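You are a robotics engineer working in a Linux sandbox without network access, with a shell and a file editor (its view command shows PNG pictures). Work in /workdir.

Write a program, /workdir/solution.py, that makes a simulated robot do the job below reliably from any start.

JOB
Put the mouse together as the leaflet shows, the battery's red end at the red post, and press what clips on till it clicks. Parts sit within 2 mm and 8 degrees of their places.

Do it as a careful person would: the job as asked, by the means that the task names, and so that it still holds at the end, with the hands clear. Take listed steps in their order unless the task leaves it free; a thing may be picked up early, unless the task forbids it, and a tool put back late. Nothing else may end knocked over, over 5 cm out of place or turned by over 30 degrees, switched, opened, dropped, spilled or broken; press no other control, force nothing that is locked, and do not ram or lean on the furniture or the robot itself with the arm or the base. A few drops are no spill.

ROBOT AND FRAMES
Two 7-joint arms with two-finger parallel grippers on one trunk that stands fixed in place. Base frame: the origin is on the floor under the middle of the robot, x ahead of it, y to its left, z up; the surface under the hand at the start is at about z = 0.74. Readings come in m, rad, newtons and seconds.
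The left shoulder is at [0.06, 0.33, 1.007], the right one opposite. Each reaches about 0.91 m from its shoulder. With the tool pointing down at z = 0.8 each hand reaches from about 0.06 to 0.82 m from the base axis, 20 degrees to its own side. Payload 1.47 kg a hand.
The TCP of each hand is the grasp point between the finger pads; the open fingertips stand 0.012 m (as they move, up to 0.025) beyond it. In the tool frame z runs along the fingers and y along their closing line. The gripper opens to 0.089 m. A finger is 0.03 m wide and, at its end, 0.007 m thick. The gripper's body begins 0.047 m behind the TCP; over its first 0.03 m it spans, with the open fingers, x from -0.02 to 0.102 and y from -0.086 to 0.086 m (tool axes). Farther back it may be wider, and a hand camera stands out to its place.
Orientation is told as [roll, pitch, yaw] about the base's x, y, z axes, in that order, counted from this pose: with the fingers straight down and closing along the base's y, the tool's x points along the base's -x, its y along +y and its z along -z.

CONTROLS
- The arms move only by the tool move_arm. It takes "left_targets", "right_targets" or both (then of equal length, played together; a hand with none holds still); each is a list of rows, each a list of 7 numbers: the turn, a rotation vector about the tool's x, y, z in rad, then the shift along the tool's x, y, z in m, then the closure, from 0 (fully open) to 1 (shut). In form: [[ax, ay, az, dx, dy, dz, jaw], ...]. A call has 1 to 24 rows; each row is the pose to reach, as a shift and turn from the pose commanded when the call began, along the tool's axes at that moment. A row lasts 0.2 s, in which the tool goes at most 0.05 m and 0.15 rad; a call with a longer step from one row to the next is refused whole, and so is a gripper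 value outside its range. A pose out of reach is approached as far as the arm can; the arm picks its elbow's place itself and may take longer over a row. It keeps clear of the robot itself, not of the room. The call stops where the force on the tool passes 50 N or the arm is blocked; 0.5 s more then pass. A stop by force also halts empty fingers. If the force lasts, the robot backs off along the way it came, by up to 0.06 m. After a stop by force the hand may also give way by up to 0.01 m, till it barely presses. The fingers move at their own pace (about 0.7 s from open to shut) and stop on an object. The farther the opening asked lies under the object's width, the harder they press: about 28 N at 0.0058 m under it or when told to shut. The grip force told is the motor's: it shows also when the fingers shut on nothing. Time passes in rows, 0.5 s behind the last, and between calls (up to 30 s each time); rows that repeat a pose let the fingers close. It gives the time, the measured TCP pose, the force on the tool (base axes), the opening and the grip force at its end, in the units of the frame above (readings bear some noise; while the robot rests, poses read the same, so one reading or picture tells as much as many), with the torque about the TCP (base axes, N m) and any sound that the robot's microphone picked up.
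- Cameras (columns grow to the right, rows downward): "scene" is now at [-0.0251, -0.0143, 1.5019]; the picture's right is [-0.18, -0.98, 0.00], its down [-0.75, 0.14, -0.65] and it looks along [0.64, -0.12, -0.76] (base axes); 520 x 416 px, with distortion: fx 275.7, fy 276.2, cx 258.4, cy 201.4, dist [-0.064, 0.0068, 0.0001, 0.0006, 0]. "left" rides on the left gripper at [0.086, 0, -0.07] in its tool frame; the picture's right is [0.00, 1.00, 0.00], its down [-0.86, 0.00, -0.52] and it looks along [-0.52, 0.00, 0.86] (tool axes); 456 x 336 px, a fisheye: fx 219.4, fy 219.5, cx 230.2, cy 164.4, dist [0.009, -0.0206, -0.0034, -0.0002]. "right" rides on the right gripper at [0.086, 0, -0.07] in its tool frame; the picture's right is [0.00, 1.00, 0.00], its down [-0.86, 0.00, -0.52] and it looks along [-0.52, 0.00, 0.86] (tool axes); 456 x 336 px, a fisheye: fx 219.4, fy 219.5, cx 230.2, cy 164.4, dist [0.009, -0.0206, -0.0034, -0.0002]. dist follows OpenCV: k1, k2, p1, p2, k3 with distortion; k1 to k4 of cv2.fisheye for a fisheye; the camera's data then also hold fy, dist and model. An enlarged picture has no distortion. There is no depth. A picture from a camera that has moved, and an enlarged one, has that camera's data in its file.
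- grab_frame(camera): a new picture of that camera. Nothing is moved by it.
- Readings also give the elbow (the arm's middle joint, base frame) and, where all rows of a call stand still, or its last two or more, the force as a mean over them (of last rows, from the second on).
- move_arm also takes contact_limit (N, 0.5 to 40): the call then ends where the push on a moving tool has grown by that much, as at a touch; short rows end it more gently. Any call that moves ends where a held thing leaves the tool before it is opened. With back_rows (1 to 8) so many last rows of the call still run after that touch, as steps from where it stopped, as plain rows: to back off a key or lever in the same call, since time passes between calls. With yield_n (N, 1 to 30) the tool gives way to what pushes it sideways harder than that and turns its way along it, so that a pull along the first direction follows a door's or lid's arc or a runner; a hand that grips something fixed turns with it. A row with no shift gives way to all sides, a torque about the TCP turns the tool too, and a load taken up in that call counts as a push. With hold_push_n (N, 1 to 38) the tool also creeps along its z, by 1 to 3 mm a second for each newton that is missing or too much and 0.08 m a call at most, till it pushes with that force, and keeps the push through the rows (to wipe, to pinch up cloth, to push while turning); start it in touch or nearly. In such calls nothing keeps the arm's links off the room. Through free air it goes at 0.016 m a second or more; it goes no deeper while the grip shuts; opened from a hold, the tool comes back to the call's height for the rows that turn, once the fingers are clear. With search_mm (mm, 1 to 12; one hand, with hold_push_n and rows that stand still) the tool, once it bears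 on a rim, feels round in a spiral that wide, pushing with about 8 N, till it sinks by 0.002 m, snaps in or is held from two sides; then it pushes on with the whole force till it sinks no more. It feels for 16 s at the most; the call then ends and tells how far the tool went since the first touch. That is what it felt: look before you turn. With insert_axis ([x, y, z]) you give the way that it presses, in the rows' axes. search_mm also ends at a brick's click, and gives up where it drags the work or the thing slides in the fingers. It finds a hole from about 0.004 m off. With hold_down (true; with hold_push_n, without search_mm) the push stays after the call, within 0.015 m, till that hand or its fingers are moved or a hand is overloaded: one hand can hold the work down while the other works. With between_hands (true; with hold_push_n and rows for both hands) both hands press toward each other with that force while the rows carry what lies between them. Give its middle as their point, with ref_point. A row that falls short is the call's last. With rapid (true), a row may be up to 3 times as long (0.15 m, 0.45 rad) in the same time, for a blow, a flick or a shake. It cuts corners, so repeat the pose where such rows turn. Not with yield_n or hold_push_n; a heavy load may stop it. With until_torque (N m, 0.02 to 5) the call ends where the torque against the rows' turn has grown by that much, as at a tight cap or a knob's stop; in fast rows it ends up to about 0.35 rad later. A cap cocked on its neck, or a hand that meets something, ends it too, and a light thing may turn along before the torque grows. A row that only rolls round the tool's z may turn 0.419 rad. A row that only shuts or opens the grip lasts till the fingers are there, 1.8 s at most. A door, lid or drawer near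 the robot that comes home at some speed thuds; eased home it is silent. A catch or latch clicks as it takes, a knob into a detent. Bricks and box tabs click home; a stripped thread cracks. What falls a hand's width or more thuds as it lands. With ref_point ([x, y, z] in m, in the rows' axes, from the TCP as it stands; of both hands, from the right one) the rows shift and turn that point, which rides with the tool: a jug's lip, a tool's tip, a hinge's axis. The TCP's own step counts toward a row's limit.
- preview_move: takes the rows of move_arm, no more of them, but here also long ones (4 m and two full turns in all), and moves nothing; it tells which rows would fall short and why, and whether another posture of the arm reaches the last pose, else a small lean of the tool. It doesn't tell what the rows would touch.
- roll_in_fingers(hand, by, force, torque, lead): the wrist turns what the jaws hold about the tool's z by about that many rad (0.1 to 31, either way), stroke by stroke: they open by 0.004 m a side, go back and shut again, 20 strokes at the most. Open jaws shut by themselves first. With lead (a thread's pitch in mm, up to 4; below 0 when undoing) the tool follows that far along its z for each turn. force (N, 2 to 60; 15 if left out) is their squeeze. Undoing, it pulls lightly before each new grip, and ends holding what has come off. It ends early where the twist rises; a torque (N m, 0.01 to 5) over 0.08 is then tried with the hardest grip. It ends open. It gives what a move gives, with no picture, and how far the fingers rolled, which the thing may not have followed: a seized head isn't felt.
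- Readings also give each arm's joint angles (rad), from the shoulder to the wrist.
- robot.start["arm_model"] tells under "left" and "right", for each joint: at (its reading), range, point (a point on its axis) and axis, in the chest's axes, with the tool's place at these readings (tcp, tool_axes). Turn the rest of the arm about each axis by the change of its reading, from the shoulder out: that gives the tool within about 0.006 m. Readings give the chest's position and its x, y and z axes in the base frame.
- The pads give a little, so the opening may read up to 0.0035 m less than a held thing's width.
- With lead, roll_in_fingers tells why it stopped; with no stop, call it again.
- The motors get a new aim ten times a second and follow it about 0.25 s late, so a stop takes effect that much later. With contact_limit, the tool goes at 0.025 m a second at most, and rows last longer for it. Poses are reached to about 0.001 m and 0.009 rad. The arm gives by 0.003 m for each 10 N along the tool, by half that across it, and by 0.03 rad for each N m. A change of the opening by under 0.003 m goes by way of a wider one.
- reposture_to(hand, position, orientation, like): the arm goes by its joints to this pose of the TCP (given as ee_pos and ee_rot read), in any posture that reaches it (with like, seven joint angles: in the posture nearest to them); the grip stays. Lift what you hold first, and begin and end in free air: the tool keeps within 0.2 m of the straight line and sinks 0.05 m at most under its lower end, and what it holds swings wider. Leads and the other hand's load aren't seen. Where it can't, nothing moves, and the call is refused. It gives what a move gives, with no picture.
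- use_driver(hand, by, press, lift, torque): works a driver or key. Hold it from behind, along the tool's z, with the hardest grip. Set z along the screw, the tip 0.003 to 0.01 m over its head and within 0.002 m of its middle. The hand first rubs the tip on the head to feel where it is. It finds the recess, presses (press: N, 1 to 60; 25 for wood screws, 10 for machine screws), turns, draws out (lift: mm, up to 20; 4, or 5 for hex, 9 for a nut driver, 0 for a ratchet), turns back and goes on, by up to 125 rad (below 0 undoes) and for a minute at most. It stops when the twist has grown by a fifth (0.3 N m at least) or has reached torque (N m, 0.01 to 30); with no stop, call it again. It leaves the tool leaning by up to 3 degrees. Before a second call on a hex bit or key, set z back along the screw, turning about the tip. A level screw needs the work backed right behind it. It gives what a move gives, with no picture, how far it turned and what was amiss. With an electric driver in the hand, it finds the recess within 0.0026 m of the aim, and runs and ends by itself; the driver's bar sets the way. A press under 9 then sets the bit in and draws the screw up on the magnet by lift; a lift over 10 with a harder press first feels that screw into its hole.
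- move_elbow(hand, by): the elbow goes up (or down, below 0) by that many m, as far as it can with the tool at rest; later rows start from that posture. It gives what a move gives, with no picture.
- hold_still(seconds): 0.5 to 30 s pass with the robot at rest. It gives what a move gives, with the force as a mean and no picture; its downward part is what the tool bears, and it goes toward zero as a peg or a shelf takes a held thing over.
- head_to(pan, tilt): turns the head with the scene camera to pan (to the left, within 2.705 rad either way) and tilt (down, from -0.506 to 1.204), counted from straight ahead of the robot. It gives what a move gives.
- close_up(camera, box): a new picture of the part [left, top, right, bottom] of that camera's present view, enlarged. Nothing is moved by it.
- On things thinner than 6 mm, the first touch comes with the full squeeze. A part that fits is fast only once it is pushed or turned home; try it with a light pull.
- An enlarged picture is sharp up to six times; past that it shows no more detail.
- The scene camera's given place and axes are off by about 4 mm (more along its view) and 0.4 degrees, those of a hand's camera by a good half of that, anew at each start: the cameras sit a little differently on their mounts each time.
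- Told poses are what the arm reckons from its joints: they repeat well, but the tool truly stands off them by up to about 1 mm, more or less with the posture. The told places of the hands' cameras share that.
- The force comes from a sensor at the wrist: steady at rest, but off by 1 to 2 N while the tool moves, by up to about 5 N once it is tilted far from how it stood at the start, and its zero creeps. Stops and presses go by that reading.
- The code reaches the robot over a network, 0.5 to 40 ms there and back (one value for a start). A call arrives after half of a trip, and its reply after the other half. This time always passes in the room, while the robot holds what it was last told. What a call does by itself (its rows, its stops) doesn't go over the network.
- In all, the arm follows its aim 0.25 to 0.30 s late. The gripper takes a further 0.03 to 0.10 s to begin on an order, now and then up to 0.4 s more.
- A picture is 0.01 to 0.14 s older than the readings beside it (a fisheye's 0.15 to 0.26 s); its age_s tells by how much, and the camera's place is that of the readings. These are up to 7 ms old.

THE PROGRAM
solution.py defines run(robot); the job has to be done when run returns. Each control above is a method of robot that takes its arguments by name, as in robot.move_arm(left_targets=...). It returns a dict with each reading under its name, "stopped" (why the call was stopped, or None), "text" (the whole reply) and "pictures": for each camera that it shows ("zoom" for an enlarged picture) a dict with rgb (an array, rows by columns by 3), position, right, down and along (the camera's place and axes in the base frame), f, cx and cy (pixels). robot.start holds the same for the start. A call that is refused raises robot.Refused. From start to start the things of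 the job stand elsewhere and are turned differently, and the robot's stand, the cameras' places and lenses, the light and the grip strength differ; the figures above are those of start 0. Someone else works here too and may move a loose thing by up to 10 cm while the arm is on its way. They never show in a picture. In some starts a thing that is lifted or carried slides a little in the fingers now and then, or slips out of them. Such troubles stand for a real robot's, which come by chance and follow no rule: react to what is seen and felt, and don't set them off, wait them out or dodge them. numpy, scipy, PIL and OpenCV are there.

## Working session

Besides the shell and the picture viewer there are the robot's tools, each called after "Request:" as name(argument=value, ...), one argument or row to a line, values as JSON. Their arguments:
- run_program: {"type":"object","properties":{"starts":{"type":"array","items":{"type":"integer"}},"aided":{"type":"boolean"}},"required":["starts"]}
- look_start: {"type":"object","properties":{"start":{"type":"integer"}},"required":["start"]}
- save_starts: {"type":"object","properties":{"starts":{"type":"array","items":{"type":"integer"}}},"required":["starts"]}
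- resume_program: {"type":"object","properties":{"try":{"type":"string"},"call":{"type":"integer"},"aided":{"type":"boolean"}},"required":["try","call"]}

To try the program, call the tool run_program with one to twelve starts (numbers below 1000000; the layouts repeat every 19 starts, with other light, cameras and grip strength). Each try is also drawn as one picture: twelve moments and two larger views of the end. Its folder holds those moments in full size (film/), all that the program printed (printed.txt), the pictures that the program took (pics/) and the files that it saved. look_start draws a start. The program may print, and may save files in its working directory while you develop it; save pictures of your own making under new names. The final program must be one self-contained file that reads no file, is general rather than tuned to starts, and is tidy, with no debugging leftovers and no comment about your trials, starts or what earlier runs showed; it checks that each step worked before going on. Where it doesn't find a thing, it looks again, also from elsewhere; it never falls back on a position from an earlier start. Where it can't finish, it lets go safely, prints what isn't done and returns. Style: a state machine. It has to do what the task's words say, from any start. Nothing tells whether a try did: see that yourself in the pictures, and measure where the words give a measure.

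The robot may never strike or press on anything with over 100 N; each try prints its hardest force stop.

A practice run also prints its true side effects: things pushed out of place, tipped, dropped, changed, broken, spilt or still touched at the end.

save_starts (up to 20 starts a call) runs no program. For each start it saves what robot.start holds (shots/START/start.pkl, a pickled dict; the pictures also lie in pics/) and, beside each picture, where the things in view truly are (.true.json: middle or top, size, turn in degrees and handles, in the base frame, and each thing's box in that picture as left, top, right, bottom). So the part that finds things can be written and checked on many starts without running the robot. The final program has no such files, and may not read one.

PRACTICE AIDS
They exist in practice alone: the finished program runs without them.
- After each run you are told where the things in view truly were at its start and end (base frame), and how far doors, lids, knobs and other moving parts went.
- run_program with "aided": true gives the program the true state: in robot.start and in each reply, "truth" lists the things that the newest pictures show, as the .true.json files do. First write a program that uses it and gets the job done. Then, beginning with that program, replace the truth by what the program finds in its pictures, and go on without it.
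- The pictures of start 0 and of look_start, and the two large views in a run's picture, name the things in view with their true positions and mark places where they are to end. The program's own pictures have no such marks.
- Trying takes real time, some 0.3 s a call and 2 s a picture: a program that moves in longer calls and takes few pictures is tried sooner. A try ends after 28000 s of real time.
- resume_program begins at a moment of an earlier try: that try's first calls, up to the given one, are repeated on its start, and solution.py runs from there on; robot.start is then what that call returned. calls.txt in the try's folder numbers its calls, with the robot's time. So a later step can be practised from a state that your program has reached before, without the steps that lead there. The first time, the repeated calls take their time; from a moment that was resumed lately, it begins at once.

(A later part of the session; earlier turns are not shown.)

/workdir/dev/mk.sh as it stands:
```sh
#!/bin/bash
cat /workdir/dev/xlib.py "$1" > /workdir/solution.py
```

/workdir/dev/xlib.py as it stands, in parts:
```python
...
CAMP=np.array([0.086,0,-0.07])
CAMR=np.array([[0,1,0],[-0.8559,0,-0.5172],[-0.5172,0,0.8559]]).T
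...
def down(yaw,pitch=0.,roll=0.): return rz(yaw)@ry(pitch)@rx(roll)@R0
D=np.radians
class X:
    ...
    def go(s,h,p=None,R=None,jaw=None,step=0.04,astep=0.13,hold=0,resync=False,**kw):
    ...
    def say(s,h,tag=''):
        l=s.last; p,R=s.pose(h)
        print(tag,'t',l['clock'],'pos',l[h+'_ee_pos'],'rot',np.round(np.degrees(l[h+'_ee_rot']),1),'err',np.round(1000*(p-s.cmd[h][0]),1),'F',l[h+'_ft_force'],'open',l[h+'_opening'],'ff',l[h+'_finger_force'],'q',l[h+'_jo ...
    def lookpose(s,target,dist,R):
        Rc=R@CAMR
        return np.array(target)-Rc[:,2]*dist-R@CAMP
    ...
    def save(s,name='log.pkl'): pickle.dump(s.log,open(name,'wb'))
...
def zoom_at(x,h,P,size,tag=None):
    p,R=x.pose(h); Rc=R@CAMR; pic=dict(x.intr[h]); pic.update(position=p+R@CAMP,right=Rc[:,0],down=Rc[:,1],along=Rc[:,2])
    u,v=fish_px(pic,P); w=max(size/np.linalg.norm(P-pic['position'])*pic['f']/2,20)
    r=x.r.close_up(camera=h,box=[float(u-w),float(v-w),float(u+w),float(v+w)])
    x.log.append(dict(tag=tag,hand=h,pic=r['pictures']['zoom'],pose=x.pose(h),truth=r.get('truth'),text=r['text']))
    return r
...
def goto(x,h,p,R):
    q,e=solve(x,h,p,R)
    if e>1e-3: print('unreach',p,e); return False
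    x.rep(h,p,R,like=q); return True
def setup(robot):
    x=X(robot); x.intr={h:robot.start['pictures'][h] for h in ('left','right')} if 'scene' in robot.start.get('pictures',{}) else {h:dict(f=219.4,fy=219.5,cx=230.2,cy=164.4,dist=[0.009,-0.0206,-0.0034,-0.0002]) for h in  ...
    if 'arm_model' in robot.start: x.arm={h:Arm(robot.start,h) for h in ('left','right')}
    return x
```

Request:
run_program(
  starts=[0],
)

```text
start 0: the program ran to its end; ended at 115 s after 89 calls; force stops 0; side effects: none; picture: runs/005_start0/film.png
truly, at the start (base frame, m): blue receiver middle [0.618, 0.169, 0.759], turned -79.0 degrees; brass weight middle [0.776, 0.12, 0.759], turned 107.0 degrees; brass weight middle [0.683, 0.186, 0.759], turned 17.0 degrees; yellow lens middle [0.464, -0.149, 0.747], turned -3.0 degrees; mouse circuit board middle [0.572, 0.032, 0.767], turned -90.0 degrees; grey scroll wheel middle [0.732, -0.223, 0.764], turned -90.0 degrees; mouse battery middle [0.735, 0.197, 0.758], turned -128.0 degrees; white speed button middle [0.677, -0.262, 0.763], turned 165.0 degrees; pink button cover middle [0.553, -0.232, 0.761], turned 109.0 degrees; grey button cover middle [0.583, -0.065, 0.761], turned 161.0 degrees; pink palm shell middle [0.565, -0.339, 0.768], turned -156.0 degrees; blue t-shirt middle [0.569, 0.364, 0.773], its own corners (two of the hem, then the upper outer ends) [[0.689, 0.327, 0.746], [0.576, 0.426, 0.746], [0.557, 0.4, 0.745], [0.613, 0.289, 0.745]], the middle of its top edge [0.505, 0.388, 0.749], 20% lying open; green t-shirt middle [0.57, -0.572, 0.773], its own corners (two of the hem, then the upper outer ends) [[0.689, -0.609, 0.746], [0.577, -0.51, 0.746], [0.557, -0.536, 0.745], [0.613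, -0.647, 0.745]], the middle of its top edge [0.505, -0.548, 0.749], 20% lying open; cream basket middle [0.582, 0.37, 0.77], turned -90.0 degrees; green project board middle [0.637, -0.098, 0.753], turned -90.0 degrees; yellow basket middle [0.582, -0.566, 0.77], turned -90.0 degrees
truly, at the end (base frame, m): blue receiver middle [0.618, 0.169, 0.759], turned -79.0 degrees; brass weight middle [0.776, 0.12, 0.759], turned 107.0 degrees; brass weight middle [0.683, 0.186, 0.759], turned 17.0 degrees; yellow lens middle [0.464, -0.149, 0.747], turned -3.0 degrees; mouse circuit board middle [0.572, 0.032, 0.767], turned -90.0 degrees; grey scroll wheel middle [0.732, -0.223, 0.764], turned -90.0 degrees; mouse battery middle [0.735, 0.197, 0.758], turned -128.0 degrees; red microswitch middle [0.683, 0.06, 0.756], turned -160.0 degrees; white speed button middle [0.677, -0.262, 0.763], turned 165.0 degrees; pink button cover middle [0.553, -0.232, 0.761], turned 109.0 degrees; grey button cover middle [0.583, -0.065, 0.761], turned 161.0 degrees; pink palm shell middle [0.565, -0.339, 0.768], turned -156.0 degrees; green project board middle [0.637, -0.098, 0.753], turned -90.0 degrees; black mouse base middle [0.667, -0.098, 0.761], turned -90.0 degrees; blue t-shirt middle [0.569, 0.364, 0.773], its own corners (two of the hem, then the upper outer ends) [[0.689, 0.327, 0.746], [0.576, 0.426, 0.746], [0.557, 0.4, 0.745], [0.613, 0.289, 0.745]], the middle of its top edge [0.505, 0.388, 0.749], 20% lying open; cream basket middle [0.582, 0.37, 0.77], turned -90.0 degrees
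 t 6.2 pos [0.6314, -0.1103, 0.8366] rot [   0.2   31.1 -159.9] err [-0.6  0.4 -0.1] F [0.0, 0.2, 0.5] open 0.0887 ff 0.0 q [0.403, 0.421, -0.037, 2.142, -0.012, 0.037, 0.037] {}
2.40 times; it has an f, cx and cy of its own {'position': array([ 0.6659, -0.0979,  0.9418]), 'right': array([ 0.343 , -0.9394,  0.0025]), 'down': array([-0.9394, -0.343 ,  0.0014]), 'along': array([-4.0e-04, -2.8e-03, -1.0e+00]), 'f': 526.1, 'cx': 226.5, 'cy': 228.9, 'age_s': 0.23}
 t 8.2 pos [0.6746, -0.0982, 0.8453] rot [ 1.000e-01 -2.000e-01 -1.799e+02] err [ 0.5 -0.2  0.2] F [0.0, 0.5, -0.2] open 0.0887 ff 0.1 q [0.367, 0.771, -0.007, 1.278, 0.005, 1.098, 0.356] {}
2.40 times; it has an f, cx and cy of its own {'position': array([ 0.7601, -0.0985,  0.9162]), 'right': array([ 0.0027, -1.    ,  0.0016]), 'down': array([-0.8544, -0.0015,  0.5196]), 'along': array([-0.5196, -0.0027, -0.8544]), 'f': 527.2, 'cx': 228.9, 'cy': 227.5, 'age_s': 0.24}
 t 10.7 pos [0.6665, -0.1046, 0.8455] rot [ 0.   0.1 89.9] err [-0.5  0.5  0.4] F [0.0, 0.0, -0.1] open 0.0887 ff 0.1 q [0.358, 0.728, -0.002, 1.349, -0.002, 1.066, 1.929] {}
2.40 times; it has an f, cx and cy of its own {'position': array([ 0.6661, -0.1906,  0.9172]), 'right': array([-1.e+00,  7.e-04,  6.e-04]), 'down': array([0.0009, 0.8567, 0.5158]), 'along': array([-1.000e-04,  5.158e-01, -8.567e-01]), 'f': 526.8, 'cx': 229.5, 'cy': 229.7, 'age_s': 0.236}
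 t 15.0 pos [0.6666, -0.0909, 0.8455] rot [  0.1  -0.1 -90. ] err [-0.4  0.   0.4] F [0.0, 0.4, -0.1] open 0.0887 ff 0.1 q [0.358, 0.745, 0.028, 1.321, -0.023, 1.073, -1.183] {}
2.40 times; it has an f, cx and cy of its own {'position': array([ 0.666 , -0.0056,  0.9166]), 'right': array([1.0e+00, 9.0e-04, 1.6e-03]), 'down': array([-1.000e-04, -8.559e-01,  5.172e-01]), 'along': array([ 0.0019, -0.5172, -0.8559]), 'f': 527.2, 'cx': 226.9, 'cy': 229.1, 'age_s': 0.223}
 t 17.6 pos [0.6598, -0.0984, 0.8452] rot [ 0.  -0.1 -0.1] err [-0.1 -0.4  0.1] F [0.0, 0.1, 0.1] open 0.0887 ff 0.1 q [0.339, 0.71, 0.042, 1.381, -0.031, 1.049, -2.754] {}
2.40 times; it has an f, cx and cy of its own {'position': array([ 0.5735, -0.0987,  0.9163]), 'right': array([2.0e-04, 1.0e+00, 1.3e-03]), 'down': array([ 8.553e-01, -8.000e-04,  5.182e-01]), 'along': array([ 0.5182,  0.0011, -0.8553]), 'f': 526.4, 'cx': 226.2, 'cy': 228.3, 'age_s': 0.216}
unreach [ 0.75358541 -0.223       0.8455527 ] 0.023163153804677747
```

```bash
cd /workdir; cat > dev/lm.py <<'EOF'
import sys,pickle
from PIL import Image,ImageDraw
run,cols,scale=sys.argv[1],int(sys.argv[2]),float(sys.argv[3]); sel=sys.argv[4:]
import glob
run=glob.glob(f'/workdir/runs/{run}*')[0]
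L=pickle.load(open(run+'/log.pkl','rb'))
items=[(i,l) for i,l in enumerate(L) if not sel or str(l['tag']) in sel or str(i) in sel]
w=int(456*scale)
W=Image.new('RGB',(cols*w,((len(items)+cols-1)//cols)*w))
for k,(i,l) in enumerate(items):
    im=Image.fromarray(l['pic']['rgb']); im=im.resize((w,int(w*im.size[1]/im.size[0])),Image.LANCZOS)
    ImageDraw.Draw(im).text((2,2),f"{i} {l['tag']}",fill=(255,255,0))
    W.paste(im,((k%cols)*w,(k//cols)*w))
W.save('/workdir/pics/m.png'); print(len(items))
EOF
python3 dev/lm.py 005 3 1 0 1 2 3 4 5 6 7 8; cat runs/005*/calls.txt | head -30
```

```text
9
1 2.4 s move_arm
2 6.2 s reposture_to
3 6.2 s close_up
4 6.3 s close_up
5 6.3 s close_up
6 8.2 s reposture_to
7 8.2 s close_up
8 8.2 s close_up
9 8.2 s close_up
10 10.7 s reposture_to
11 10.7 s close_up
12 10.8 s close_up
13 10.8 s close_up
14 15.0 s reposture_to
15 15.0 s close_up
16 15.0 s close_up
17 15.1 s close_up
18 17.6 s reposture_to
19 17.6 s close_up
20 17.6 s close_up
21 17.6 s close_up
22 22.0 s reposture_to
23 22.0 s close_up
24 24.2 s reposture_to
25 24.2 s close_up
26 26.8 s reposture_to
27 26.8 s close_up
28 31.0 s reposture_to
29 31.0 s close_up
30 32.9 s reposture_to
```

View /workdir/pics/m.png

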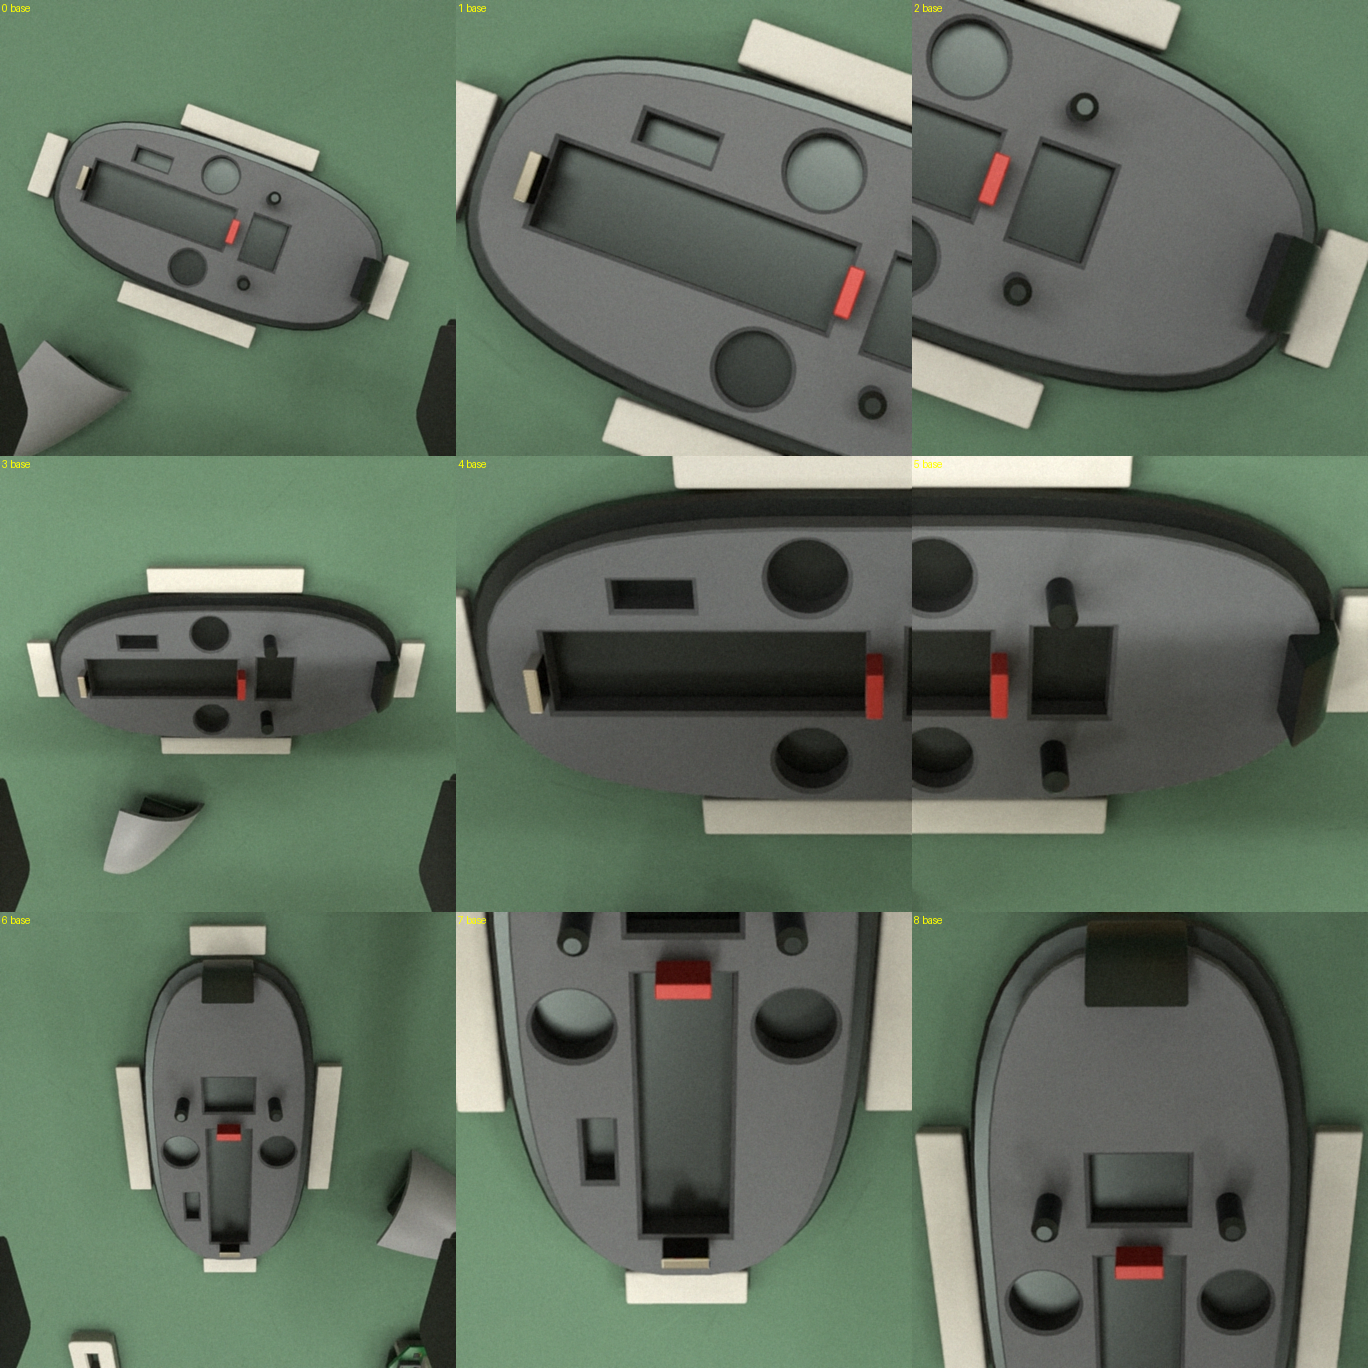

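```bash
cd /workdir; python3 dev/lm.py 005 3 1 pcb wheel; cp pics/m.png pics/m1.png; python3 dev/lm.py 005 4 0.85 pink grey;  cp pics/m.png pics/m2.png; python3 dev/lm.py 005 5 0.66 palm btn lens
```

```text
9
10
15
```

View /workdir/pics/m1.png

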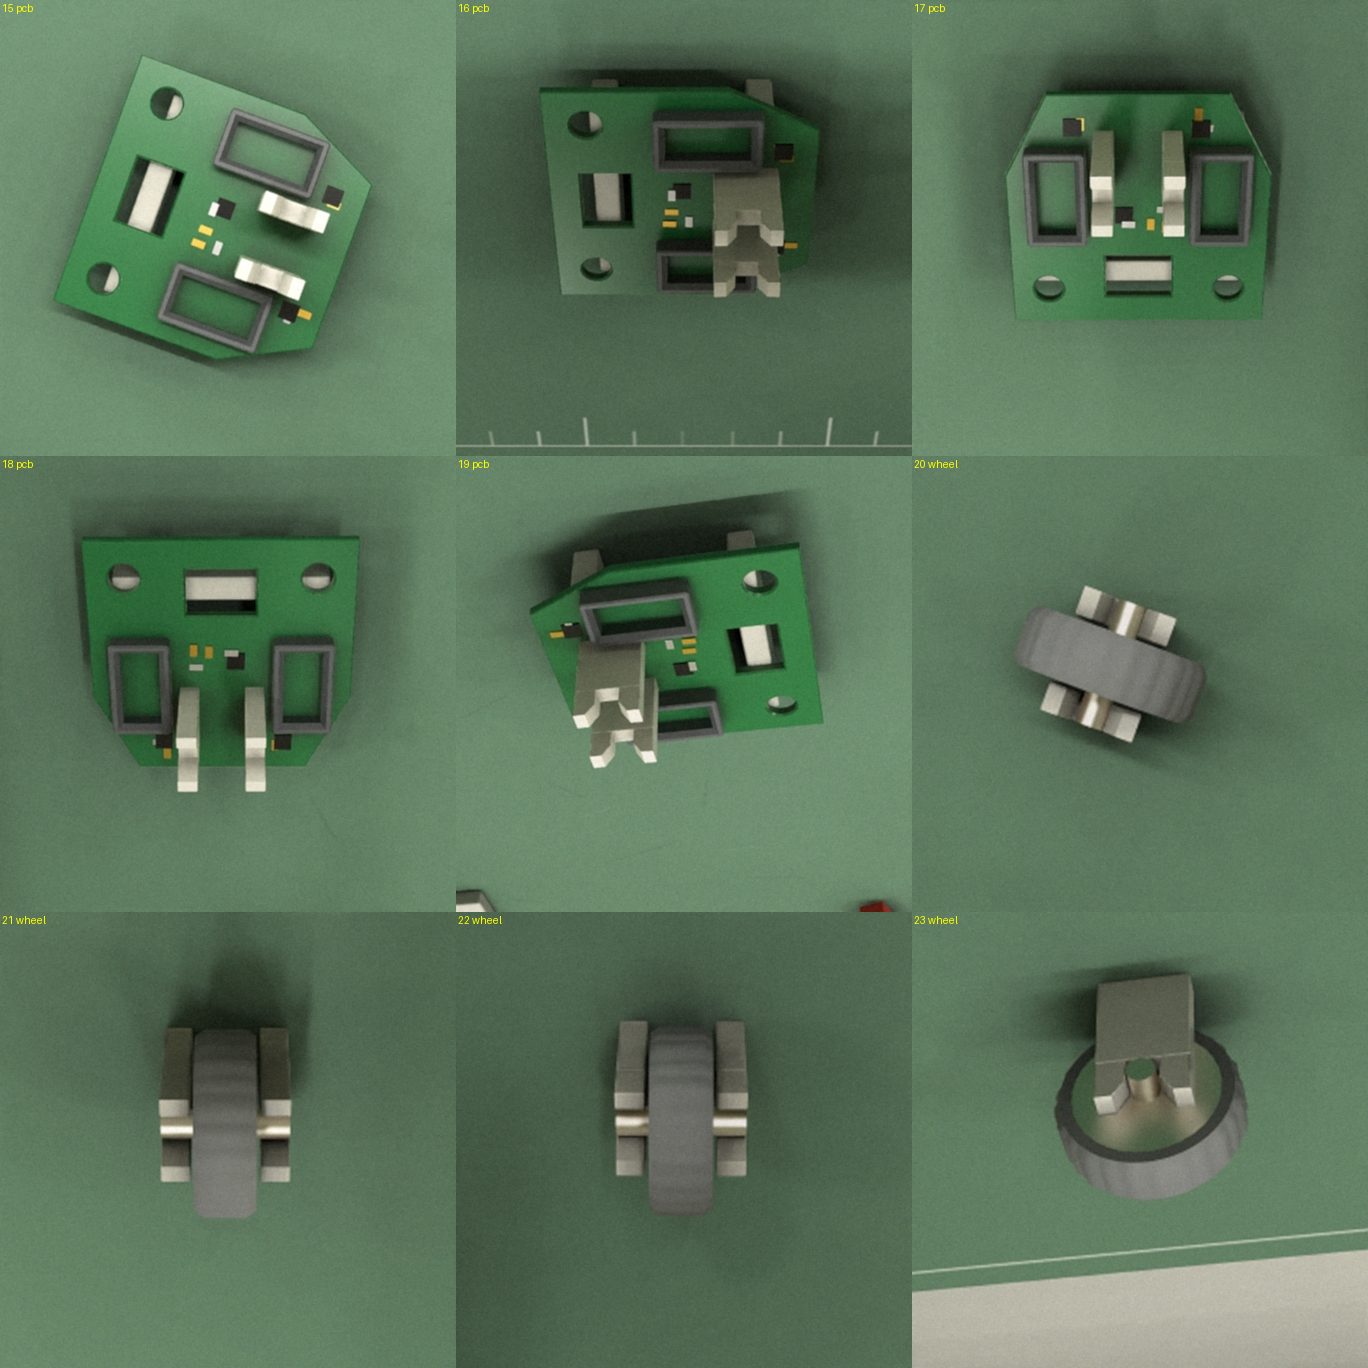

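View /workdir/pics/m2.png

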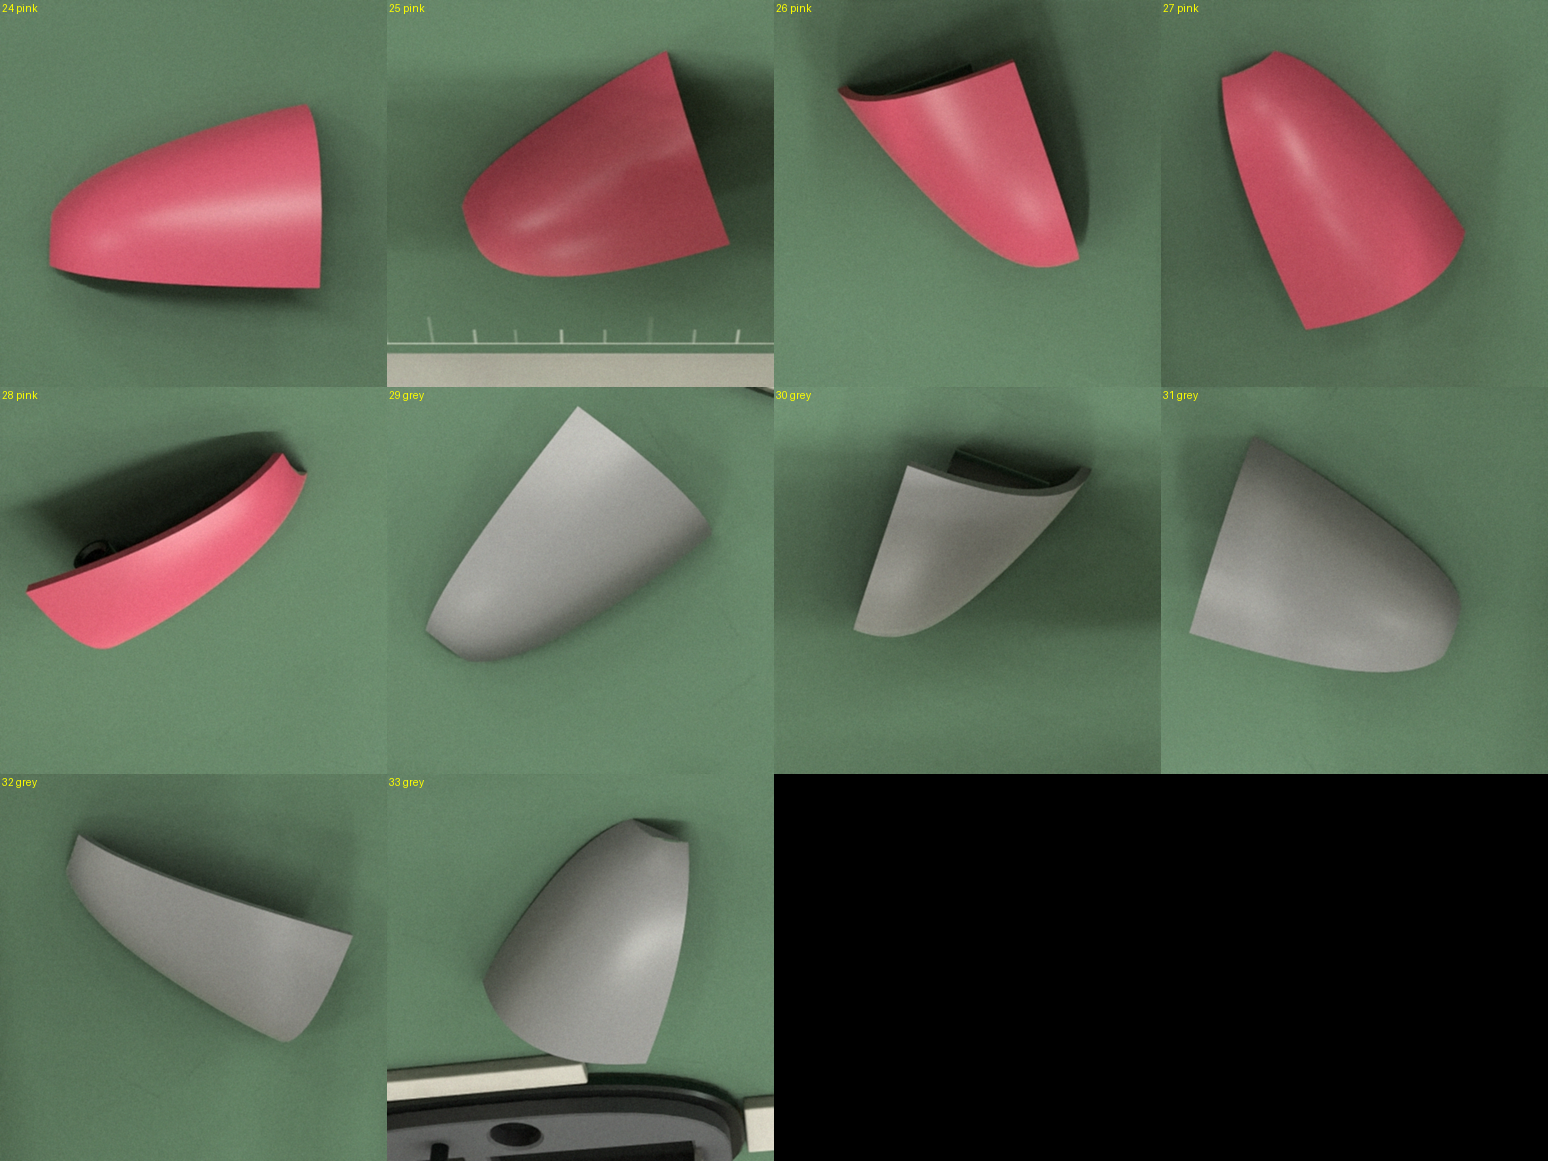

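View /workdir/pics/m.png

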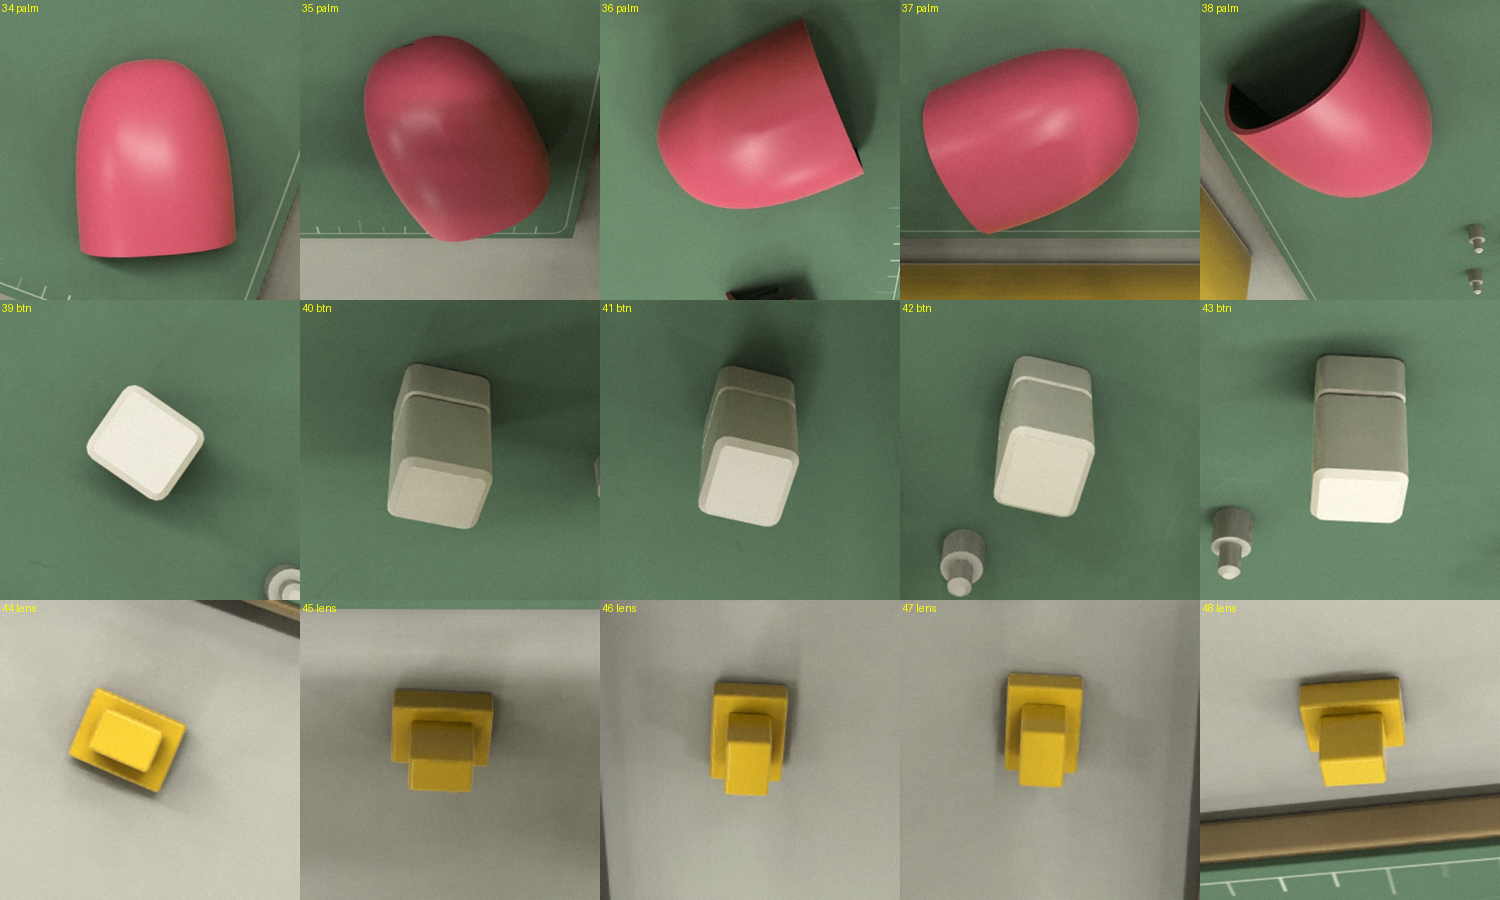

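```bash
cd /workdir; cat > dev/e4.py <<'EOF'
def run(robot):
    x=setup(robot)
    x.go('right',[0.40,-0.45,1.0])
    h='left'
    for name,P,sz in (('rec',[0.618,0.169,0.759],0.035),('wt',[0.683,0.186,0.759],0.035),('bat',[0.735,0.197,0.758],0.07),('sw',[0.683,0.06,0.756],0.03),('hold',[0.73,0.1,0.756],0.16)):
        P=np.array(P)
        for yaw,pit in ((170,31),(90,0),(-90,-10),(-10,-20)):
            R=down(D(yaw),D(pit))
            if not goto(x,h,x.lookpose(P,0.17,R),R): continue
            zoom_at(x,h,P,sz,name)
    goto(x,'left',np.array([0.45,0.12,1.0]),down(D(-90),D(-59)))
    x.say('left')
    for yaw,jaw in ((0,1.0),(0,0.85),(90,0.85),(45,0.85)):
        goto(x,'right',np.array([0.45,-0.05,0.945]),down(D(yaw)))
        x.go('right',jaw=jaw,hold=3); x.say('right')
        zoom_at(x,'left',np.array([0.45,-0.05,0.94]),0.08,'fing')
    x.save()
EOF
python3 - <<'EOF'
exec(open('/workdir/dev/xlib.py').read())
R=down(D(-90),D(-59)); print(np.array([0.45,0.12,1.0])+R@CAMP,(R@CAMR)[:,2],R[:,2])
EOF
sed -i 's/np.array(\[0.45,0.12,1.0\])/np.array([0.45,0.13,0.98])/' dev/e4.py
dev/mk.sh dev/e4.py
```

```text
[0.45       0.22429499 0.96233628] [ 2.22050641e-16 -1.00002719e+00  2.50583961e-03] [ 1.90329375e-16 -8.57167301e-01 -5.15038075e-01]
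```

Request:
run_program(
  starts=[0],
  aided=true,
)

```text
start 0: the program ran to its end; ended at 107 s after 54 calls; force stops 0; side effects: none; picture: runs/006_start0/film.png
truly, at the start (base frame, m): blue receiver middle [0.618, 0.169, 0.759], turned -79.0 degrees; brass weight middle [0.776, 0.12, 0.759], turned 107.0 degrees; brass weight middle [0.683, 0.186, 0.759], turned 17.0 degrees; yellow lens middle [0.464, -0.149, 0.747], turned -3.0 degrees; mouse circuit board middle [0.572, 0.032, 0.767], turned -90.0 degrees; grey scroll wheel middle [0.732, -0.223, 0.764], turned -90.0 degrees; mouse battery middle [0.735, 0.197, 0.758], turned -128.0 degrees; white speed button middle [0.677, -0.262, 0.763], turned 165.0 degrees; pink button cover middle [0.553, -0.232, 0.761], turned 109.0 degrees; grey button cover middle [0.583, -0.065, 0.761], turned 161.0 degrees; pink palm shell middle [0.565, -0.339, 0.768], turned -156.0 degrees; blue t-shirt middle [0.569, 0.364, 0.773], its own corners (two of the hem, then the upper outer ends) [[0.689, 0.327, 0.746], [0.576, 0.426, 0.746], [0.557, 0.4, 0.745], [0.613, 0.289, 0.745]], the middle of its top edge [0.505, 0.388, 0.749], 20% lying open; green t-shirt middle [0.57, -0.572, 0.773], its own corners (two of the hem, then the upper outer ends) [[0.689, -0.609, 0.746], [0.577, -0.51, 0.746], [0.557, -0.536, 0.745], [0.613, -0.647, 0.745]], the middle of its top edge [0.505, -0.548, 0.749], 20% lying open; cream basket middle [0.582, 0.37, 0.77], turned -90.0 degrees; green project board middle [0.637, -0.098, 0.753], turned -90.0 degrees; yellow basket middle [0.582, -0.566, 0.77], turned -90.0 degrees
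truly, at the end (base frame, m): blue receiver middle [0.618, 0.169, 0.759], turned -79.0 degrees; brass weight middle [0.682, 0.173, 0.757], turned -5.0 degrees; yellow lens middle [0.464, -0.149, 0.747], turned -3.0 degrees; mouse circuit board middle [0.572, 0.032, 0.767], turned -90.0 degrees; grey scroll wheel middle [0.732, -0.223, 0.764], turned -90.0 degrees; mouse battery middle [0.735, 0.197, 0.758], turned -128.0 degrees; white speed button middle [0.677, -0.262, 0.763], turned 165.0 degrees; pink button cover middle [0.553, -0.232, 0.761], turned 109.0 degrees; grey button cover middle [0.583, -0.065, 0.761], turned 161.0 degrees; pink palm shell middle [0.565, -0.339, 0.768], turned -156.0 degrees; green project board middle [0.637, -0.098, 0.753], turned -90.0 degrees; blue t-shirt middle [0.548, 0.295, 0.771], its own corners (two of the hem, then the upper outer ends) [[0.678, 0.228, 0.746], [0.567, 0.285, 0.746], [0.537, 0.323, 0.748], [0.596, 0.242, 0.745]], the middle of its top edge [0.487, 0.315, 0.748], 19% lying open; black mouse base middle [0.667, -0.098, 0.761], turned -90.0 degrees; cream basket middle [0.564, 0.361, 0.77], turned -89.0 degrees
 t 89.2 pos [0.4496, 0.1303, 0.9795] rot [  0.4 -59.2 -90.4] err [-0.4  0.3 -0.5] F [0.3, -0.7, 0.5] open 0.0887 ff 0.1 q [-0.168, -0.129, 0.192, 2.393, 1.175, 1.234, 0.946] {}
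 t 94.5 pos [0.4498, -0.0504, 0.9448] rot [ 0.1  0.2 -0.1] err [-0.2 -0.4 -0.2] F [-0.1, 0.0, -0.1] open 0.0 ff 23.4 q [0.707, 0.058, -0.087, 2.04, 0.01, 1.047, -2.525] {}
 t 96.7 pos [0.4499, -0.0501, 0.9447] rot [ 0.1  0.2 -0.1] err [-0.1 -0.1 -0.3] F [-0.3, 0.0, -0.1] open 0.0139 ff 0.1 q [0.707, 0.058, -0.087, 2.039, 0.01, 1.047, -2.525] {}
 t 104.1 pos [0.4503, -0.05, 0.9447] rot [ 0.2  0.  90.1] err [ 0.3  0.  -0.3] F [0.0, 0.2, 0.1] open 0.0139 ff 0.0 q [0.744, 0.059, -0.124, 2.037, 0.01, 1.047, 2.182] {}
 t 107.0 pos [0.4501, -0.0497, 0.9445] rot [ 0.2 -0.1 44.9] err [ 0.1  0.3 -0.5] F [-0.1, -0.1, 0.0] open 0.0139 ff 0.1 q [0.75, 0.058, -0.133, 2.04, 0.012, 1.044, 2.971] {}
```

```bash
cd /workdir; python3 dev/lm.py 006 5 0.7 rec wt bat sw hold; cp pics/m.png pics/m1.png; python3 dev/lm.py 006 4 0.9 fing
```

```text
20
4
```

View /workdir/pics/m1.png

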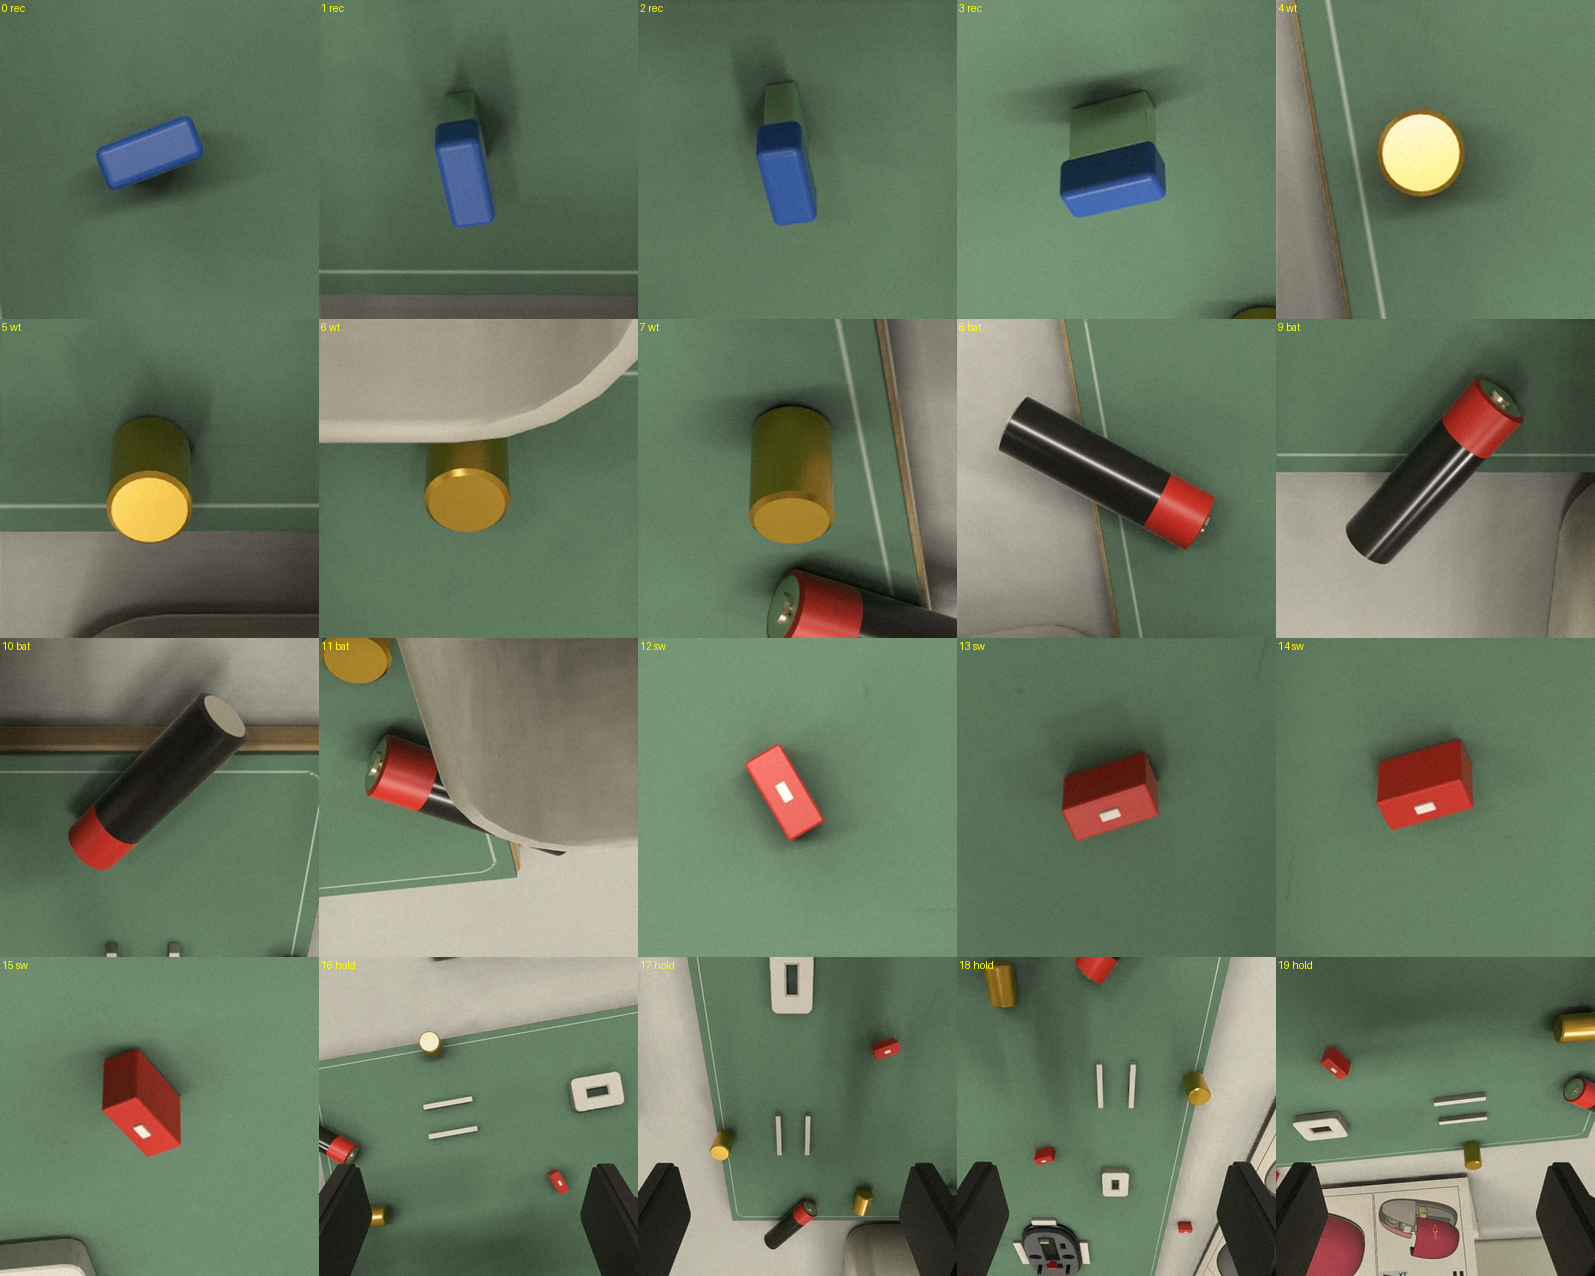

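View /workdir/pics/m.png

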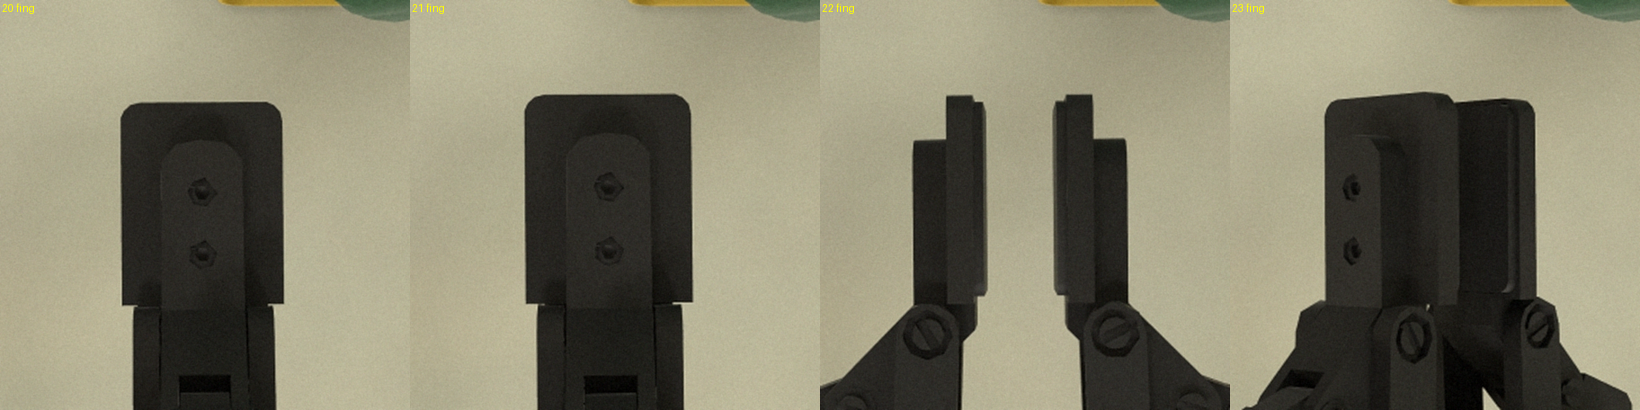

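```bash
cd /workdir; cat > dev/rect.py <<'EOF'
import sys,pickle,glob,numpy as np,cv2
def load(run): return pickle.load(open(glob.glob(f'/workdir/runs/{run}*')[0]+'/log.pkl','rb'))
def rect(pic,o,ex,ey,x0,x1,y0,y1,s=10,grid=5):
    xs=np.arange(x0,x1,1/s); ys=np.arange(y1,y0,-1/s)
    Xg,Yg=np.meshgrid(xs,ys); P=np.array(o)+1e-3*(Xg[...,None]*np.array(ex)+Yg[...,None]*np.array(ey))-pic['position']
    z=P@pic['along']; u=pic['cx']+pic['f']*(P@pic['right'])/z; v=pic['cy']+pic['f']*(P@pic['down'])/z
    im=cv2.remap(pic['rgb'],u.astype('f4'),v.astype('f4'),cv2.INTER_CUBIC)
    ov=im.copy()
    for g in range(int(np.ceil(x0/grid))*grid,int(x1),grid):
        c=int((g-x0)*s); cv2.line(ov,(c,0),(c,im.shape[0]),(255,255,0),1); cv2.putText(im,str(g),(c+1,10),0,0.35,(255,255,0))
    for g in range(int(np.ceil(y0/grid))*grid,int(y1),grid):
        c=int((y1-g)*s); cv2.line(ov,(0,c),(im.shape[1],c),(255,255,0),1); cv2.putText(im,str(g),(1,c-2),0,0.35,(255,255,0))
    return cv2.addWeighted(im,0.75,ov,0.25,0)
def save(im,name='/workdir/pics/m.png'): cv2.imwrite(name,im[...,::-1])
EOF
python3 - <<'EOF'
import sys; sys.path.insert(0,'/workdir/dev')
from rect import *
L=load('005')
o=[0.667,-0.098,0.761]; ex=[0,-1,0]; ey=[1,0,0]
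a=rect(L[0]['pic'],o,ex,ey,-72,72,-42,42,10)
b=np.hstack([rect(L[15]['pic'],[0.572,0.032,0.7606],ex,ey,-24,24,-24,24,15),rect(L[20]['pic'],[0.732,-0.223,0.766],ex,ey,-24,24,-24,24,15)])
save(np.vstack([a,b]))
EOF
```

```text
(no output)
```

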